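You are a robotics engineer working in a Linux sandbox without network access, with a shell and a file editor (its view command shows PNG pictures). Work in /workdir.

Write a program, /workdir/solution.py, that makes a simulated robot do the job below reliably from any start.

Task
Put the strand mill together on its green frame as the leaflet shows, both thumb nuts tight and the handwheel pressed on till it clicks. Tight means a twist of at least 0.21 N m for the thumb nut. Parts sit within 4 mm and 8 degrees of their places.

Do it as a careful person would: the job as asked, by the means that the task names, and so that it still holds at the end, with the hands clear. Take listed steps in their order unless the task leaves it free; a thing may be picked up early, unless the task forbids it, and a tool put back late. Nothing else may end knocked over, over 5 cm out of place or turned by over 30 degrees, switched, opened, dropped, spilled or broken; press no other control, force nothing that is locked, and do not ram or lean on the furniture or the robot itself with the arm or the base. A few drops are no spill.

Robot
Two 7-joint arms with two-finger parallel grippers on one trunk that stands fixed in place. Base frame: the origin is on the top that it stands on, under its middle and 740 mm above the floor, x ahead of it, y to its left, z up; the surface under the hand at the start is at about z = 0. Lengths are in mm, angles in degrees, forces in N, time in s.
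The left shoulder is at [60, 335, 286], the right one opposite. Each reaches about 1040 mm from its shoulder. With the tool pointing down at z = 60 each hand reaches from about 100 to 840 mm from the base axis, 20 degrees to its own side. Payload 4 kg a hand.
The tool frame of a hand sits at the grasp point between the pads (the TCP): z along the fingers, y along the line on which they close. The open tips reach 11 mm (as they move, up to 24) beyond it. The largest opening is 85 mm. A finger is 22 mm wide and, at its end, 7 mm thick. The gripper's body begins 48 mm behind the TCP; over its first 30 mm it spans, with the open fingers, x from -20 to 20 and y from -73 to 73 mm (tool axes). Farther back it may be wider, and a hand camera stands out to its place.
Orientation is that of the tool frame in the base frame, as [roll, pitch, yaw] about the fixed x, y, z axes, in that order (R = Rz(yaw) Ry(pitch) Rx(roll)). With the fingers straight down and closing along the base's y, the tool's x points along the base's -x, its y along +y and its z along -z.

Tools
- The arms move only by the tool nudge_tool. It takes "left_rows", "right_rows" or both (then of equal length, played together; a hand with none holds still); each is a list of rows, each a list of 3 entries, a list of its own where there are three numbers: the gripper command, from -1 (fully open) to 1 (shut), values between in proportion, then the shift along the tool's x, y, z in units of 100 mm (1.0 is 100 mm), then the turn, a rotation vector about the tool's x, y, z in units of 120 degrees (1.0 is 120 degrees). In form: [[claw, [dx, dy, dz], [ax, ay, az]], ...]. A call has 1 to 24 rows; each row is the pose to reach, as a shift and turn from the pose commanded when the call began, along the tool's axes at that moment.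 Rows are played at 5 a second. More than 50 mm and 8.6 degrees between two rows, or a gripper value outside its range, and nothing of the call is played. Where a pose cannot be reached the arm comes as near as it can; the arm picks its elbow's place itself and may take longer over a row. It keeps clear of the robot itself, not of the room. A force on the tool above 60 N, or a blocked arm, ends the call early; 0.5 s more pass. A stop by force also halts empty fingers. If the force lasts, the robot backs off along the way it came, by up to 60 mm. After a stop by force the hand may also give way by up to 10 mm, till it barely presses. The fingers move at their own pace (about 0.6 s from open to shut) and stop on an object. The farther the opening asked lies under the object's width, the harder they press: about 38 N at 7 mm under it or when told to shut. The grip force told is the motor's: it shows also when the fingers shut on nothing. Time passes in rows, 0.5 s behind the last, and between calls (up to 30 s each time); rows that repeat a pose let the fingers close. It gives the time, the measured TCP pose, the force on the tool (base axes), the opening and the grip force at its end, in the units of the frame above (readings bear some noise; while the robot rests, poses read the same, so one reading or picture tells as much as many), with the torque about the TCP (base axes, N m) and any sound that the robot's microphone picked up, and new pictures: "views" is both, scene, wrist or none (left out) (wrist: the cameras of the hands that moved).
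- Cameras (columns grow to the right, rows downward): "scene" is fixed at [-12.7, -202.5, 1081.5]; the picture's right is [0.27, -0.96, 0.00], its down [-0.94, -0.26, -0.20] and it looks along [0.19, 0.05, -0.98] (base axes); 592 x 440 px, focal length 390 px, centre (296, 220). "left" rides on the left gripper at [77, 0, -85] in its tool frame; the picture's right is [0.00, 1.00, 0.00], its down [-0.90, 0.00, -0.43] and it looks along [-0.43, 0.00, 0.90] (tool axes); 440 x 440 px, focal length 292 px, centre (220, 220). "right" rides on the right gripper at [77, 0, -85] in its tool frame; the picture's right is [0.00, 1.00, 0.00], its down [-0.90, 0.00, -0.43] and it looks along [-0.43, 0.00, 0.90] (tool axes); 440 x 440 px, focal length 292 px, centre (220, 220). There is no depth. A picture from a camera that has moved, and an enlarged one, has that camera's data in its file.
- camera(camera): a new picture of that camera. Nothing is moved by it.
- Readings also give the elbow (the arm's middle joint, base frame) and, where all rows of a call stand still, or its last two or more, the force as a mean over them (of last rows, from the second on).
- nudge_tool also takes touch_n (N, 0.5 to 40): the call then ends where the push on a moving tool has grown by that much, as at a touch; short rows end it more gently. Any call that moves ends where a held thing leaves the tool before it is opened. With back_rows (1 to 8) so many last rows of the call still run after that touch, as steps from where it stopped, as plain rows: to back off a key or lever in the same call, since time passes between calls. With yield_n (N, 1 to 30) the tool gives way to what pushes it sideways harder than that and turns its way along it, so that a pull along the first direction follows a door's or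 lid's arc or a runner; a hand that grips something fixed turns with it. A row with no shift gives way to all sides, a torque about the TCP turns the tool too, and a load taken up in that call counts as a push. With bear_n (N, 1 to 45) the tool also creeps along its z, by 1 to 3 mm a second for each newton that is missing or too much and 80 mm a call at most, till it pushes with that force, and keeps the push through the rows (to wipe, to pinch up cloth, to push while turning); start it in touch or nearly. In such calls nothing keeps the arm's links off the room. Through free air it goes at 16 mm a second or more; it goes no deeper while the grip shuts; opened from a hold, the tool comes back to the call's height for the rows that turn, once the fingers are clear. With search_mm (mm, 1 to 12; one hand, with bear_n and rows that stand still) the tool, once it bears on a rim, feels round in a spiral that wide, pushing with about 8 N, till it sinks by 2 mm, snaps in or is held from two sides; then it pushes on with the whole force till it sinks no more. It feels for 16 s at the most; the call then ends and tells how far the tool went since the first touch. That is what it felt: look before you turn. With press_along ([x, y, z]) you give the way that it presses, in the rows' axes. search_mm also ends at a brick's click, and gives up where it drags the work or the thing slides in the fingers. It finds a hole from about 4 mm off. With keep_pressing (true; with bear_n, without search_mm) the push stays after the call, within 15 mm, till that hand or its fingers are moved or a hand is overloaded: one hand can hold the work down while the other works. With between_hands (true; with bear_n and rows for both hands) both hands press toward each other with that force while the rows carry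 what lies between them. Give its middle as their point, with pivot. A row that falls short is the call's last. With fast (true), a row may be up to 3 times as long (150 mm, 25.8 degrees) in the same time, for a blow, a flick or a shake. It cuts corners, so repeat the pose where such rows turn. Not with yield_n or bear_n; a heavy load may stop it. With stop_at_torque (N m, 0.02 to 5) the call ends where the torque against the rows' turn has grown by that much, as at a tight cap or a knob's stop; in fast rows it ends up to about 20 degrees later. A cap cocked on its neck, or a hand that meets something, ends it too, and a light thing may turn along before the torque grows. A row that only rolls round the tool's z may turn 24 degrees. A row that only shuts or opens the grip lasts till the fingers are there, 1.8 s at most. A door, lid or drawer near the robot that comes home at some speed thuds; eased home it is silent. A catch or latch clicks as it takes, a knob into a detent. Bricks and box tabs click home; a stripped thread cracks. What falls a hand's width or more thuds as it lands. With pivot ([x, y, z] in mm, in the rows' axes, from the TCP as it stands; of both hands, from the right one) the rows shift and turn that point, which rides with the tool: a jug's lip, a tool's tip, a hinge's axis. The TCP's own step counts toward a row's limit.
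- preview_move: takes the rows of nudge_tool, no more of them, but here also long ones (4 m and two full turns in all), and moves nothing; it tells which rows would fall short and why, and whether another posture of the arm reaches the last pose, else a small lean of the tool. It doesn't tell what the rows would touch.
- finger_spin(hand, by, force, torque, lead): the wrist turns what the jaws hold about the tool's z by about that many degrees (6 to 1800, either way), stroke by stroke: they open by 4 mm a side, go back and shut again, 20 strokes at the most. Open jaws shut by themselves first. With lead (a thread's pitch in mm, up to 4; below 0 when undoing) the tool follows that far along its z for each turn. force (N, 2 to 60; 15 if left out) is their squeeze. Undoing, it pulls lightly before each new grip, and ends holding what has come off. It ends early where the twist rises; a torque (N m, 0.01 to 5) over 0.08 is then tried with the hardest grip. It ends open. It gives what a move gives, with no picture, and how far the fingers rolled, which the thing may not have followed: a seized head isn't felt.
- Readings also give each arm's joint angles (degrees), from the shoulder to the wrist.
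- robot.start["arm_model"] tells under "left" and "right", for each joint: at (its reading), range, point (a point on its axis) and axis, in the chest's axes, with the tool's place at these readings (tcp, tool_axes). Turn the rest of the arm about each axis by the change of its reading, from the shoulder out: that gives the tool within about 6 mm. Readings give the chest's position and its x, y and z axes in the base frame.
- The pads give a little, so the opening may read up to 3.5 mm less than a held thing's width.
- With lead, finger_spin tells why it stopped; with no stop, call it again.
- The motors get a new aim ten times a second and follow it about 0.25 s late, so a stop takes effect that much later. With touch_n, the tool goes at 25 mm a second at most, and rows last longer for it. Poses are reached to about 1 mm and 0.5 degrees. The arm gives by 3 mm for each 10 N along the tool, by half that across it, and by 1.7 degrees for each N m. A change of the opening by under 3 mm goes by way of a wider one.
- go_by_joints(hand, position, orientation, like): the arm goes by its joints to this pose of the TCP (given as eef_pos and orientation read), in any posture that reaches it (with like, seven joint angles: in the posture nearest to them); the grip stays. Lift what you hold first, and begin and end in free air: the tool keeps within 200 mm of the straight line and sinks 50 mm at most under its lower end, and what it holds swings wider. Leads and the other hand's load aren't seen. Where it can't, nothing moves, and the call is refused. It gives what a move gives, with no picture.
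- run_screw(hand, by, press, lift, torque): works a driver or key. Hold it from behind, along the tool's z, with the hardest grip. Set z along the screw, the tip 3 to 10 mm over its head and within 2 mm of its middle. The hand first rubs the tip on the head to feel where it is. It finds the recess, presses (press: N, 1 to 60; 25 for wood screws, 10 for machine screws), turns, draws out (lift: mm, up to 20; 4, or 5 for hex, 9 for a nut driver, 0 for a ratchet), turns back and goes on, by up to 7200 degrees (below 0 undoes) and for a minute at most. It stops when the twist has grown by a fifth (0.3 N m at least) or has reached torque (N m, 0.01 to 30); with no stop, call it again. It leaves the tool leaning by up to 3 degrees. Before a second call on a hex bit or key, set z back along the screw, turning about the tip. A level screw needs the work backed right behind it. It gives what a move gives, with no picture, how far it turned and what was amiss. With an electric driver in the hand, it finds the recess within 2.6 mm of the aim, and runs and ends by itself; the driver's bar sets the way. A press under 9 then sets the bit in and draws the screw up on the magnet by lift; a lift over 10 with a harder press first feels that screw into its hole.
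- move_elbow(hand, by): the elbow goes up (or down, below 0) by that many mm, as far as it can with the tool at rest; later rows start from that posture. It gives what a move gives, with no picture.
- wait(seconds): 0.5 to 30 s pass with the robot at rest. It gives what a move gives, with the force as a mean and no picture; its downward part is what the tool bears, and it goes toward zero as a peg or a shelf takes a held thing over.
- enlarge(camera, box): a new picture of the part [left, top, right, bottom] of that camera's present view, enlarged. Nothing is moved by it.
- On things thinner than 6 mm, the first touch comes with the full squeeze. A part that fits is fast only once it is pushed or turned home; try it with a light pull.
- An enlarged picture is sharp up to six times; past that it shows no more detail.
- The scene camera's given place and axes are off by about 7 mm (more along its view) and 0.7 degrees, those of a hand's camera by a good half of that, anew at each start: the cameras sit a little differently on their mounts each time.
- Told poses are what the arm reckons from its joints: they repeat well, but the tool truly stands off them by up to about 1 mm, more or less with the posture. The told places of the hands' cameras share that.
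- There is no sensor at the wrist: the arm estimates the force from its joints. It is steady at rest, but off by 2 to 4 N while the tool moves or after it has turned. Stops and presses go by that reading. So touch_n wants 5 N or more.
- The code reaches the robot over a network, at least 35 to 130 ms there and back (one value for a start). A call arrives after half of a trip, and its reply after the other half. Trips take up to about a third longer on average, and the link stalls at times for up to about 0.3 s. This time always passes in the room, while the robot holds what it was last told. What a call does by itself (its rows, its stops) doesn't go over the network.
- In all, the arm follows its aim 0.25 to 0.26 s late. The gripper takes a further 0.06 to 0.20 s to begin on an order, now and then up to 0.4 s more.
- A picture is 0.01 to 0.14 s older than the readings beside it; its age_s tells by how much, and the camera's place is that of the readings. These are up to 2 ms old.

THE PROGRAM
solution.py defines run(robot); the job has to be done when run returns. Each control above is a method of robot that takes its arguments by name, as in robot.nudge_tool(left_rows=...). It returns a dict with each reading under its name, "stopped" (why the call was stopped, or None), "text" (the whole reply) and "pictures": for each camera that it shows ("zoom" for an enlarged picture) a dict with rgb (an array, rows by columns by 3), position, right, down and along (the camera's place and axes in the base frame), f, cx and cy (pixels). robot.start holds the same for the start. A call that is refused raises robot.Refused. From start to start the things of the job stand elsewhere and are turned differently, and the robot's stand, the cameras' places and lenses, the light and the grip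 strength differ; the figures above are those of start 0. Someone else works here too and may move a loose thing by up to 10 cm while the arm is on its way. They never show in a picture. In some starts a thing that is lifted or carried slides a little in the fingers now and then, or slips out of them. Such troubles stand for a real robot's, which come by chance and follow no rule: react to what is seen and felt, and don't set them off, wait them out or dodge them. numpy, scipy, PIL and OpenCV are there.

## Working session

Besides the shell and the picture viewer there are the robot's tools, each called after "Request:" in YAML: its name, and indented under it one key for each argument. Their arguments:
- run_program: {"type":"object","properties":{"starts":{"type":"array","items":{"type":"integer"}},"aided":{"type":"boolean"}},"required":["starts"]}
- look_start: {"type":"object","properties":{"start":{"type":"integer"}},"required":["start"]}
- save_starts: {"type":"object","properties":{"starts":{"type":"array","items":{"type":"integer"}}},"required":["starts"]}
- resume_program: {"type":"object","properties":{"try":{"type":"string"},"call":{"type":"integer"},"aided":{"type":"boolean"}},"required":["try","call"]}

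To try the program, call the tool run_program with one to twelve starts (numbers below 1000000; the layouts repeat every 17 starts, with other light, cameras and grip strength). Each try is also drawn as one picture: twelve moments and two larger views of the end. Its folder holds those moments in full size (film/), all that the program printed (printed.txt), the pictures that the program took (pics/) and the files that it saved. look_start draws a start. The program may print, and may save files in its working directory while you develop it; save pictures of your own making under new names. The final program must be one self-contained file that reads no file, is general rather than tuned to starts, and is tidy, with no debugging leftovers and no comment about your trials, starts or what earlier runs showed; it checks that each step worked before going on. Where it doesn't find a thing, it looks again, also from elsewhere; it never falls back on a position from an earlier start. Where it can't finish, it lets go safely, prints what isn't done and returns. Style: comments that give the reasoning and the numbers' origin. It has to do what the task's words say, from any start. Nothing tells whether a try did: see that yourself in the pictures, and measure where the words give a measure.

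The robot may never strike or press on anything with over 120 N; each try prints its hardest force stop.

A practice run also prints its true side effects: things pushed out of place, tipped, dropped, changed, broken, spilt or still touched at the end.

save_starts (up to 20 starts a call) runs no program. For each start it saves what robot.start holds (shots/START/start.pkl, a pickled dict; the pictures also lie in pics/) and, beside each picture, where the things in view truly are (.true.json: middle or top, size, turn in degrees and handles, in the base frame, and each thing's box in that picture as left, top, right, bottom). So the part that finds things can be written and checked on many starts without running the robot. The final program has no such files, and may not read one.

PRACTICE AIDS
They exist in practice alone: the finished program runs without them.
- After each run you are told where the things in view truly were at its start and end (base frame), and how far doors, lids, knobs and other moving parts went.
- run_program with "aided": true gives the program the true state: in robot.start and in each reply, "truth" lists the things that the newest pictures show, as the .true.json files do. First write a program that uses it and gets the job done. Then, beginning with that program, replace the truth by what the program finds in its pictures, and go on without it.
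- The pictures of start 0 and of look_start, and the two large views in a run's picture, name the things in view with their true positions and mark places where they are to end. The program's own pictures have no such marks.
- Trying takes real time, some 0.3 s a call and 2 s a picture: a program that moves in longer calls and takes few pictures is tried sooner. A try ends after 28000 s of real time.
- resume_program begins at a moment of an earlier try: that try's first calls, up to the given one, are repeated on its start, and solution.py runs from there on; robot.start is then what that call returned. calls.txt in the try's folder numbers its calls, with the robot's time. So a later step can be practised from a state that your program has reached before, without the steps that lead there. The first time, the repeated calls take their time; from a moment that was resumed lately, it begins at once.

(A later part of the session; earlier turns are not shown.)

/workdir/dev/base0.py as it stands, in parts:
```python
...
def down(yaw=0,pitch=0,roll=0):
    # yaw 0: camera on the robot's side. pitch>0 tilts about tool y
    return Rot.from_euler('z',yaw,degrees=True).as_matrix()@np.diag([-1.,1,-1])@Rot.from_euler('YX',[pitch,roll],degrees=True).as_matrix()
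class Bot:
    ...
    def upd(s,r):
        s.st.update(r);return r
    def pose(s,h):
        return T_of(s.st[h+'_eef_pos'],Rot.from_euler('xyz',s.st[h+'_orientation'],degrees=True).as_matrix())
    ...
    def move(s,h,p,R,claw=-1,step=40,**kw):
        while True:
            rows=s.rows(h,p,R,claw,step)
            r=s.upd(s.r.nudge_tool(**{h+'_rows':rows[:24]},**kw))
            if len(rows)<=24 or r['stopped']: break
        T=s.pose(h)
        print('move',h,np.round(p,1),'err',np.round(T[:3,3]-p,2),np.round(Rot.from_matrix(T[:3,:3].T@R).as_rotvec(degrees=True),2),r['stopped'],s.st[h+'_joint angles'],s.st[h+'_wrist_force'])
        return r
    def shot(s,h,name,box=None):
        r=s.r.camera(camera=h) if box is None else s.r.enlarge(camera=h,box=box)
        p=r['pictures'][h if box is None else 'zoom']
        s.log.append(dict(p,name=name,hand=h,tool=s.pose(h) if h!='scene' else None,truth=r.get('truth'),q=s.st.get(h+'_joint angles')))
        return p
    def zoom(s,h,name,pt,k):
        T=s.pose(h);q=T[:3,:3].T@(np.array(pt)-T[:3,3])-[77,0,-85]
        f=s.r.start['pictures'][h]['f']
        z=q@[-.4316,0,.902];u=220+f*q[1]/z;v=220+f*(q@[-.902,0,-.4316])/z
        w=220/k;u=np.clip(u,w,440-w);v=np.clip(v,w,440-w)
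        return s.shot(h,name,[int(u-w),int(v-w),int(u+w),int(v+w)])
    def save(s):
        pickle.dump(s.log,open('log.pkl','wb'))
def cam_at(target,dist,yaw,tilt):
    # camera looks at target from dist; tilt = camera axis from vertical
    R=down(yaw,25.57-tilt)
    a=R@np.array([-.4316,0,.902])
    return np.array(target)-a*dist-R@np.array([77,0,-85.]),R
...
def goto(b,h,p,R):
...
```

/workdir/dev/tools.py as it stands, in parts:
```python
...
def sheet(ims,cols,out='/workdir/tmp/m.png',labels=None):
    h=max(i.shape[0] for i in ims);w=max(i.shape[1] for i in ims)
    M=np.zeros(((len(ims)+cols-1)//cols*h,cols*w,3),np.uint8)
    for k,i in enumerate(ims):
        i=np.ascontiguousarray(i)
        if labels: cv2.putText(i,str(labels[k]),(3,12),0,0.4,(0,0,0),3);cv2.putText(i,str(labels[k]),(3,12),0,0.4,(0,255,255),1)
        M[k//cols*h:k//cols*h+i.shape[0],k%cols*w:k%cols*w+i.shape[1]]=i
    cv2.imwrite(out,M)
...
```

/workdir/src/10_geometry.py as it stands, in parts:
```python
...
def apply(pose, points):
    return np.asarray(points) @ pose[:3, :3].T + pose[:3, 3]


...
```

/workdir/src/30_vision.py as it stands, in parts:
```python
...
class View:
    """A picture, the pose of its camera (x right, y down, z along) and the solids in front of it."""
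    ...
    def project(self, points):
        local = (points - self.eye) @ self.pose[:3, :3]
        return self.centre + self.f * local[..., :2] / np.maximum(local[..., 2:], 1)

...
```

View /workdir/tmp/m.png

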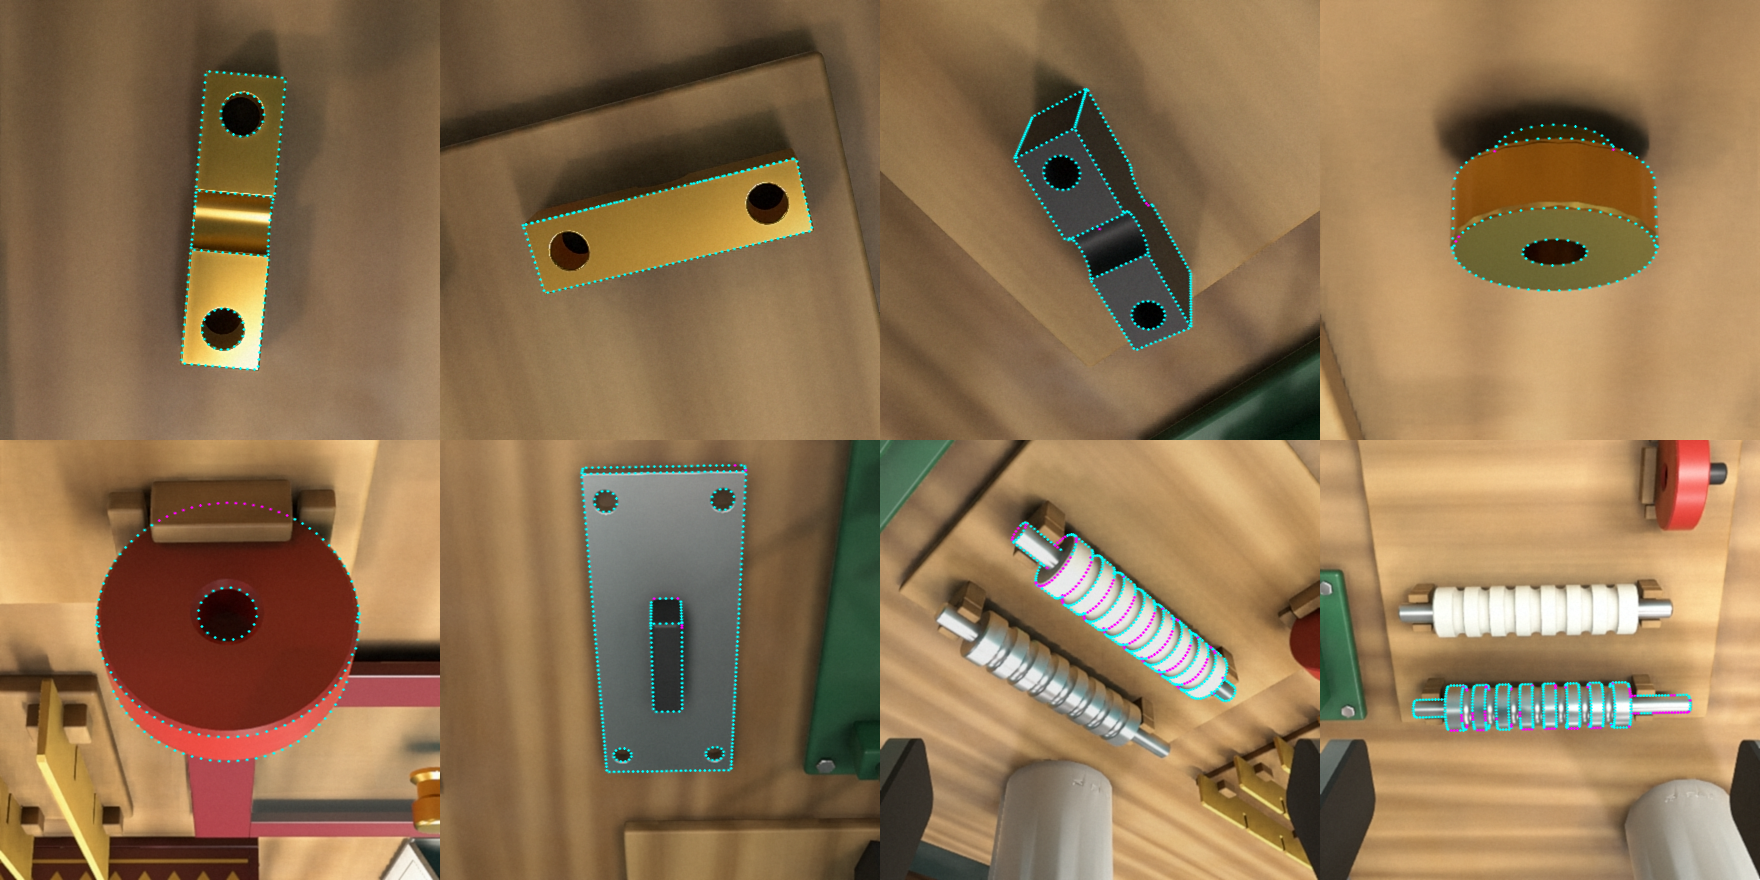

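```bash
cd /workdir; cat dev/base0.py - > solution.py <<'E'
def run(robot):
    b=Bot(robot)
    cl=lambda w:1-2*w/85
    goto(b,'right',[350,-450,350],down(90))
    goto(b,'left',[300,150,200],down(180))
    p,R=cam_at([300,150,270],380,90,75);goto(b,'right',p,R)
    def grip(w): 
        b.upd(robot.nudge_tool(left_rows=[[cl(w),[0,0,0],[0,0,0]]]));print('w',w,b.st['left_grip_width'])
    def snap(n):
        b.zoom('right',n,[300,150,280],2.3);b.log[-1]['other']=b.pose('left');b.log[-1]['w']=b.st['left_grip_width']
    grip(18);snap('g0')
    goto(b,'left',[300,150,200],down(-90));snap('g1');grip(66);snap('g2')
    goto(b,'left',[350,450,350],down(-90))
    for i,(yaw,tilt,d) in enumerate([(130,75,400),(180,65,400)]):
        p,R=cam_at([0,0,200],d,yaw,tilt)
        if goto(b,'right',p,R): b.shot('right','pole%d'%i)
    goto(b,'right',[217,-602,350],down(120))
    p,R=cam_at([0,0,200],400,-130,75)
    if goto(b,'left',p,R): b.shot('left','pole2')
    goto(b,'left',[217,602,350],down(-120))
    # how near the pole and the other base the robot lets the hand come
    for yaw in (90,180,-135):
      goto(b,'right',[250,0,250],down(yaw))
      for a,c in [((200,0,25),(0,0,25)),((200,0,200),(-100,0,200)),((200,0,400),(-150,0,400)),((0,190,25),(0,0,25)),((0,190,200),(0,0,200)),((-60,190,200),(-60,0,200)),((140,140,25),(0,0,25)),((100,150,25),(60,330,25))]:
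        rows=sum([b.rows('right',P,down(yaw),1,1e4,1e4) for P in [(200,a[1],250),(a[0],a[1],250),a,c]],[])
        print(yaw,a,c,robot.preview_move(right_rows=rows)['text'][28:130])
    goto(b,'right',[217,-602,350],down(120))
    goto(b,'left',[220,10,200],down(90))
    for w in (0,18,30,56,66,85):
        b.move('left',[220,10,45],down(90),cl(w))
        r=b.move('left',[220,10,15],down(90),cl(w),step=2,touch_n=5)
        print(w,b.st['left_grip_width'],b.st['left_eef_pos'],b.st['left_wrist_force'])
    print(r['text'])
    b.move('left',[220,10,170],down(90),1)
    for P in [(220,79.6,34),(220,-60.4,34),(196,79.6,120),(244,-60.4,120)]:
        P=np.array(P)+[0,0,24]
        b.move('left',[P[0],P[1],170],down(90),1)
        for k in range(4): b.move('left',P+[0,0,8],down(90),1)
        b.move('left',P-[0,0,8],down(90),1,step=1,touch_n=5)
        print(P,b.st['left_eef_pos'],b.st['left_wrist_force'])
        b.move('left',[P[0],P[1],170],down(90),1)
    b.save()
E
```

```text
(no output)
```

Request:
run_program:
  starts: [4]

```text
start 4: the program ran to its end; ended at 145 s after 88 calls; force stops 8, the hardest at 86 N; side effects: none; picture: runs/005_start4/film.png
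truly, at the start (base frame, mm): brass bearing block middle [78.0, 99.0, 8.0], turned 166.0 degrees; black spacer block middle [-7.0, 213.0, 16.0], turned 83.0 degrees; brass bearing block middle [225.0, 321.0, 18.0], turned -89.0 degrees; brass bearing block middle [431.0, 277.0, 8.0], turned 174.0 degrees; black spacer block middle [230.0, 193.0, 26.0], turned -12.0 degrees; brass bearing block middle [325.0, 322.0, 18.0], turned -89.0 degrees; top plate middle [347.0, 27.0, 15.0], turned -89.0 degrees; silver grooved roller middle [190.0, -224.0, 32.0], turned 4.0 degrees; white grooved roller middle [257.0, -214.0, 32.0], turned -3.0 degrees; thumb nut middle [404.0, -170.0, 8.0], turned 118.0 degrees; thumb nut middle [109.0, -21.0, 8.0], turned -127.0 degrees; red handwheel middle [334.0, -302.0, 38.0], turned -179.0 degrees; mill leaflet middle [555.0, -89.0, 133.0], turned -93.0 degrees; block board middle [275.0, 251.0, 5.0], turned -89.0 degrees; roller board middle [265.0, -224.0, 17.0], turned -89.0 degrees
truly, at the end (base frame, mm): brass bearing block middle [78.0, 99.0, 8.0], turned 166.0 degrees; black spacer block middle [-7.0, 213.0, 16.0], turned 83.0 degrees; brass bearing block middle [225.0, 321.0, 18.0], turned -89.0 degrees; brass bearing block middle [431.0, 277.0, 8.0], turned 174.0 degrees; black spacer block middle [230.0, 193.0, 26.0], turned -12.0 degrees; brass bearing block middle [325.0, 322.0, 18.0], turned -89.0 degrees; top plate middle [347.0, 27.0, 15.0], turned -89.0 degrees; silver grooved roller middle [190.0, -224.0, 32.0], turned 4.0 degrees; white grooved roller middle [257.0, -214.0, 32.0], turned -3.0 degrees; thumb nut middle [404.0, -170.0, 8.0], turned 118.0 degrees; thumb nut middle [109.0, -21.0, 8.0], turned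 -127.0 degrees; red handwheel middle [334.0, -302.0, 38.0], turned -179.0 degrees; roller board middle [265.0, -224.0, 17.0], turned -89.0 degrees; mill leaflet middle [555.0, -89.0, 133.0], turned -93.0 degrees; red gift box middle [255.0, -705.0, 26.0], turned -90.0 degrees; gold divider middle [205.0, -475.0, 22.0], turned -90.0 degrees
 0.2, 0.3]
[220.  -60.4  58. ] [220.2, -61.9, 101.4] [-1.2, 0.2, 0.3]
move left [220.  -60.4 170. ] err [0.2 0.6 0.4] [ 0.1  0.  -0.1] None [60.5, 24.5, -9.6, 103.0, 4.9, 52.9, 17.9] [-0.2, 0.4, -1.6]
move left [196.   79.6 170. ] err [-0.1 -0.1 -0.1] [ 0.1 -0.2 -0. ] None [51.6, 8.9, -10.7, 126.3, 2.1, 44.8, 26.4] [0.8, -0.7, 0.3]
move left [196.   79.6 152. ] err [ 0.2 -0.7  0.2] [ 0.2  0.1 -0.1] None [52.0, 11.5, -10.6, 127.7, 3.0, 41.2, 25.4] [-0.5, -0.3, 0.2]
move left [196.   79.6 152. ] err [-0.2  0.3  0.2] [-0.3  0.1 -0.1] None [52.5, 11.2, -10.6, 128.0, 3.6, 41.0, 24.5] [0.3, -0.6, -0.1]
move left [196.   79.6 152. ] err [-0.3 -0.6 -0.7] [0.  0.1 0.3] None [52.2, 11.5, -10.6, 127.9, 3.3, 40.9, 24.6] [0.9, 0.7, 1.2]
move left [196.   79.6 152. ] err [ 0.1 -0.4  0.3] [0.  0.1 0.3] None [52.1, 11.3, -10.6, 127.8, 3.2, 41.1, 24.8] [0.5, -0.1, 0.7]
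move left [196.   79.6 136. ] err [0.1 1.3 8.3] [-0.   0.1 -0.2] stopped in row 12 (left hand): the force on the tool changed by as much as was asked; the commanded pose now lies on the row's line, as far along as the tool got [52.1, 12.3, -10.6, 128.8, 3.6, 39.2, 24.9] [0.4, -1.5, 1.2]
[196.   79.6 144. ] [196.1, 80.9, 144.3] [0.4, -1.5, 1.2]
move left [196.   79.6 170. ] err [ 0.2 -1.   0.7] [-0.1 -0.1 -0.3] None [51.5, 9.0, -11.2, 126.0, 2.6, 45.1, 25.9] [0.1, 0.1, -2.2]
move left [244.  -60.4 170. ] err [ 0.6 -0.6 -0.6] [0.  0.1 0.3] None [56.7, 26.0, -11.1, 100.8, 6.0, 53.8, 19.4] [0.1, 0.7, -1.6]
move left [244.  -60.4 152. ] err [-0.7  1.3 -0.1] [-0.1  0.   0.3] None [56.9, 27.2, -10.9, 102.8, 6.5, 50.5, 18.9] [-0.5, 0.1, -1.1]
move left [244.  -60.4 152. ] err [0.6 0.3 0.1] [-0.1 -0.  -0.2] None [56.7, 27.4, -11.1, 102.5, 6.6, 50.7, 19.4] [0.0, -0.4, -1.6]
move left [244.  -60.4 152. ] err [-0.4 -0.8 -0.3] [ 0.5 -0.1 -0.2] None [56.4, 27.6, -11.3, 102.3, 6.2, 50.9, 19.8] [-0.1, 0.0, -1.0]
move left [244.  -60.4 152. ] err [ 0.6  0.3 -0.2] [-0.1 -0.  -0.2] None [56.7, 27.4, -11.1, 102.6, 6.6, 50.6, 19.4] [-0.1, 0.6, -1.1]
move left [244.  -60.4 136. ] err [-0.1  0.   8.2] [-0.   0.   0.3] stopped in row 11 (left hand): the force on the tool changed by as much as was asked; the commanded pose now lies on the row's line, as far along as the tool got [56.9, 28.1, -10.9, 103.1, 6.8, 49.4, 18.7] [-1.3, -1.1, 0.6]
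[244.  -60.4 144. ] [243.9, -60.4, 144.2] [-1.3, -1.1, 0.6]
move left [244.  -60.4 170. ] err [-0.4 -0.1  0.3] [-0.1 -0.1 -0.2] None [56.4, 25.8, -11.6, 101.1, 6.3, 53.6, 19.6] [-0.6, -0.4, -0.6]
```

```bash
cd /workdir; grep -v '^goto' runs/005_start4/printed.txt | head -n 58 | sed 's/the force on the tool changed by as much as was asked; the commanded pose now lies on the row.s line, as far along as the tool got/TOUCH/; s/and 0.0 degrees.*//; s/the arm would meet the//' | grep -v '^left_\|^right_\|^chest' | cut -c1-200; grep 'stopped' runs/005_start4/printed.txt | grep -v 'as was asked' | head -2; cat > tmp/a.py <<'E'
exec(open('dev/tools.py').read())
L=pickle.load(open('runs/005_start4/log.pkl','rb'));M=pickle.load(open('tmp/mounts4.pkl','rb'));out=[]
def grid(v,T,a,b,ra,rb,step):
    im=cv2.resize((255*(v.rgb[:,:,::-1]/255.)**.7).astype(np.uint8),None,fx=1.3,fy=1.3)
    f=lambda s,t:tuple(int(x) for x in v.project(apply(T,a*s+b*t))*1.3)
    for s in range(ra[0],ra[1]+1,step):
        for t in range(rb[0],rb[1]+1,step): cv2.circle(im,f(s,t),2 if s==0 or t==0 else 1,(0,0,255) if s%(5*step)==0 or t%(5*step)==0 else (0,255,0),-1)
    return im
for p in L:
    v=View(p,M[p['hand']])
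    if p['name'][0]=='g': out.append(grid(v,p['other'],X if p['name']=='g0' else Y,Z,(-100,100),(-200,20),20))
    else: out.append(grid(v,np.eye(4),X if p['name']!='pole1' else Y,Z,(-250,100),(0,600),50))
sheet(out,3)
E
python3 tmp/a.py
```

```text
w 18 18.0
w 66 66.4
90 (200, 0, 25) (0, 0, 25)  row 4 (row 4:  robot's body; short by 111.0 mm 
90 (200, 0, 200) (-100, 0, 200)  row 4 (row 4:  robot's body; short by 158.0 mm 
90 (200, 0, 400) (-150, 0, 400)  row 4 (row 4:  robot's body; short by 159.0 mm 
90 (0, 190, 25) (0, 0, 25)  row 4 (row 4:  robot's body; short by 116.0 mm 
90 (0, 190, 200) (0, 0, 200)  row 4 (row 4:  robot's body; short by 76.0 mm 
90 (-60, 190, 200) (-60, 0, 200)  row 2, 3, 4 (row 2:  robot's body; short by 30.0 mm 
90 (140, 140, 25) (0, 0, 25)  row 4 (row 4:  robot's body; short by 88.0 mm 
90 (100, 150, 25) (60, 330, 25)  row 4 (row 4:  robot's body; short by 110.0 mm 
180 (200, 0, 25) (0, 0, 25)  row 4 (row 4:  robot's body; short by 70.0 mm 
180 (200, 0, 200) (-100, 0, 200)  row 4 (row 4:  robot's body; short by 127.0 mm 
180 (200, 0, 400) (-150, 0, 400)  row 4 (row 4:  robot's body; short by 127.0 mm 
180 (0, 190, 25) (0, 0, 25)  row 4 (row 4:  robot's body; short by 111.0 mm 
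180 (0, 190, 200) (0, 0, 200)  row 4 (row 4:  robot's body; short by 65.0 mm 
180 (-60, 190, 200) (-60, 0, 200)  row 4 (row 4:  robot's body; short by 92.0 mm 
180 (140, 140, 25) (0, 0, 25)  row 4 (row 4:  robot's body; short by 88.0 mm 
180 (100, 150, 25) (60, 330, 25)  row 4 (row 4:  robot's body; short by 128.0 mm 
-135 (200, 0, 25) (0, 0, 25)  row 4 (row 4:  robot's body; short by 89.0 mm 
-135 (200, 0, 200) (-100, 0, 200)  row 4 (row 4:  robot's body; short by 114.0 mm 
-135 (200, 0, 400) (-150, 0, 400)  row 4 (row 4:  robot's body; short by 112.0 mm 
-135 (0, 190, 25) (0, 0, 25)  row 3, 4 (row 3:  other arm; short by 180.0 mm 
-135 (0, 190, 200) (0, 0, 200)  row 3, 4 (row 3:  other arm; short by 6.0 mm 
-135 (-60, 190, 200) (-60, 0, 200)  row 4 (row 4:  robot's body; short by 71.0 mm 
-135 (140, 140, 25) (0, 0, 25)  row 4 (row 4:  robot's body; short by 71.0 mm 
-135 (100, 150, 25) (60, 330, 25)  row 4 (row 4:  robot's body; short by 120.0 mm 
move left [220  10  45] err [0.1 0.7 0.6] [ 0.  -0.1  0. ] None [61.6, 32.6, -2.1, 122.8, 2.6, 24.6, 24.3] [-1.5, 0.9, 0.8]
move left [220  10  15] err [ 0.5  0.5 19. ] [-0.1 -0.2  0. ] stopped in row 8 (left hand): TOUCH [61.7, 34.3, -1.9, 123.3, 2.8, 22.3, 24.1] [0.5, -0.1, 0.3]
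0 0.0 [220.5, 10.5, 34.0] [0.5, -0.1, 0.3]
move left [220  10  45] err [-0.4 -0.4  0.1] [0.4 0.2 0.1] None [61.2, 32.8, -2.5, 122.3, 2.5, 25.3, 24.4] [0.0, 0.1, -0.9]
move left [220  10  15] err [-0.1 -0.5 19.1] [-0.   0.2  0. ] stopped in row 8 (left hand): TOUCH [62.1, 34.4, -1.8, 122.8, 3.0, 23.1, 23.6] [-0.7, -0.5, 0.3]
18 18.0 [219.9, 9.5, 34.1] [-0.7, -0.5, 0.3]
move left [220  10  45] err [-0.2  0.4 -0.1] [-0.1 -0.2  0. ] None [61.5, 32.6, -2.2, 123.0, 2.9, 24.3, 23.9] [0.0, 0.1, -1.3]
move left [220  10  15] err [ 0.   0.2 18.4] [ 0.  -0.2  0. ] stopped in row 8 (left hand): TOUCH [61.6, 34.3, -2.1, 123.3, 3.1, 22.3, 23.8] [0.3, 0.4, 1.9]
30 30.0 [220.0, 10.2, 33.4] [0.3, 0.4, 1.9]
move left [220  10  45] err [-0.1 -0.1  0.2] [-0.1  0.2 -0. ] None [61.7, 32.7, -2.2, 122.5, 3.1, 24.9, 23.6] [-0.5, -0.3, -0.3]
move left [220  10  15] err [ 0.   0.3 14.8] [-0.   0.2  0. ] stopped in row 10 (left hand): TOUCH [61.8, 35.0, -2.0, 123.0, 3.4, 22.1, 23.4] [0.7, 0.6, 2.0]
56 56.0 [220.0, 10.3, 29.8] [0.7, 0.6, 2.0]
move left [220  10  45] err [0.1 0.  0. ] [-0.  -0.2  0. ] None [61.2, 32.6, -2.6, 122.9, 3.2, 24.3, 23.7] [0.6, 0.0, -0.4]
move left [220  10  15] err [ 0.1  0.2 12.3] [-0.  -0.2  0. ] stopped in row 11 (left hand): TOUCH [61.4, 35.3, -2.4, 123.5, 3.5, 21.1, 23.4] [-0.5, -0.5, 2.6]
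66 66.0 [220.1, 10.2, 27.3] [-0.5, -0.5, 2.6]
move left [220  10  45] err [-0.2 -0.5 -0.2] [0.1 0.3 0. ] None [61.4, 32.9, -2.6, 122.3, 3.4, 25.2, 23.3] [-1.4, 0.1, 0.6]
move left [220  10  15] err [-0.3  0.2  5.9] [-0.  -0.1  0. ] stopped in row 14 (left hand): TOUCH [61.5, 36.3, -2.4, 123.5, 3.8, 20.1, 23.0] [1.1, 0.0, 2.1]
85 85.2 [219.7, 10.2, 20.9] [1.1, 0.0, 2.1]
clock: 112.0
move left [220.   79.6  66. ] err [ 2.4 -2.2 34.6] [ 0.5 -0.1  0.3] stopped in row 3 (left hand): the force on the tool passed its limit at 60 N (the readings are from after the stop); the commanded pose is now the measured one [52.7, 20.0, -4.7, 129.8, 2.3, 30.4, 30.6] [1.6, 0.7, 2.5]
move left [220.   79.6  66. ] err [ 4.1 -3.3 33.7] [ 0.4 -0.7  0.1] stopped in row 1 (left hand): the force on the tool passed its limit at 68 N (the readings are from after the stop); the commanded pose is now the measured one [51.8, 20.2, -5.4, 129.9, 2.2, 29.7, 31.1] [0.5, 0.7, 3.3]
```

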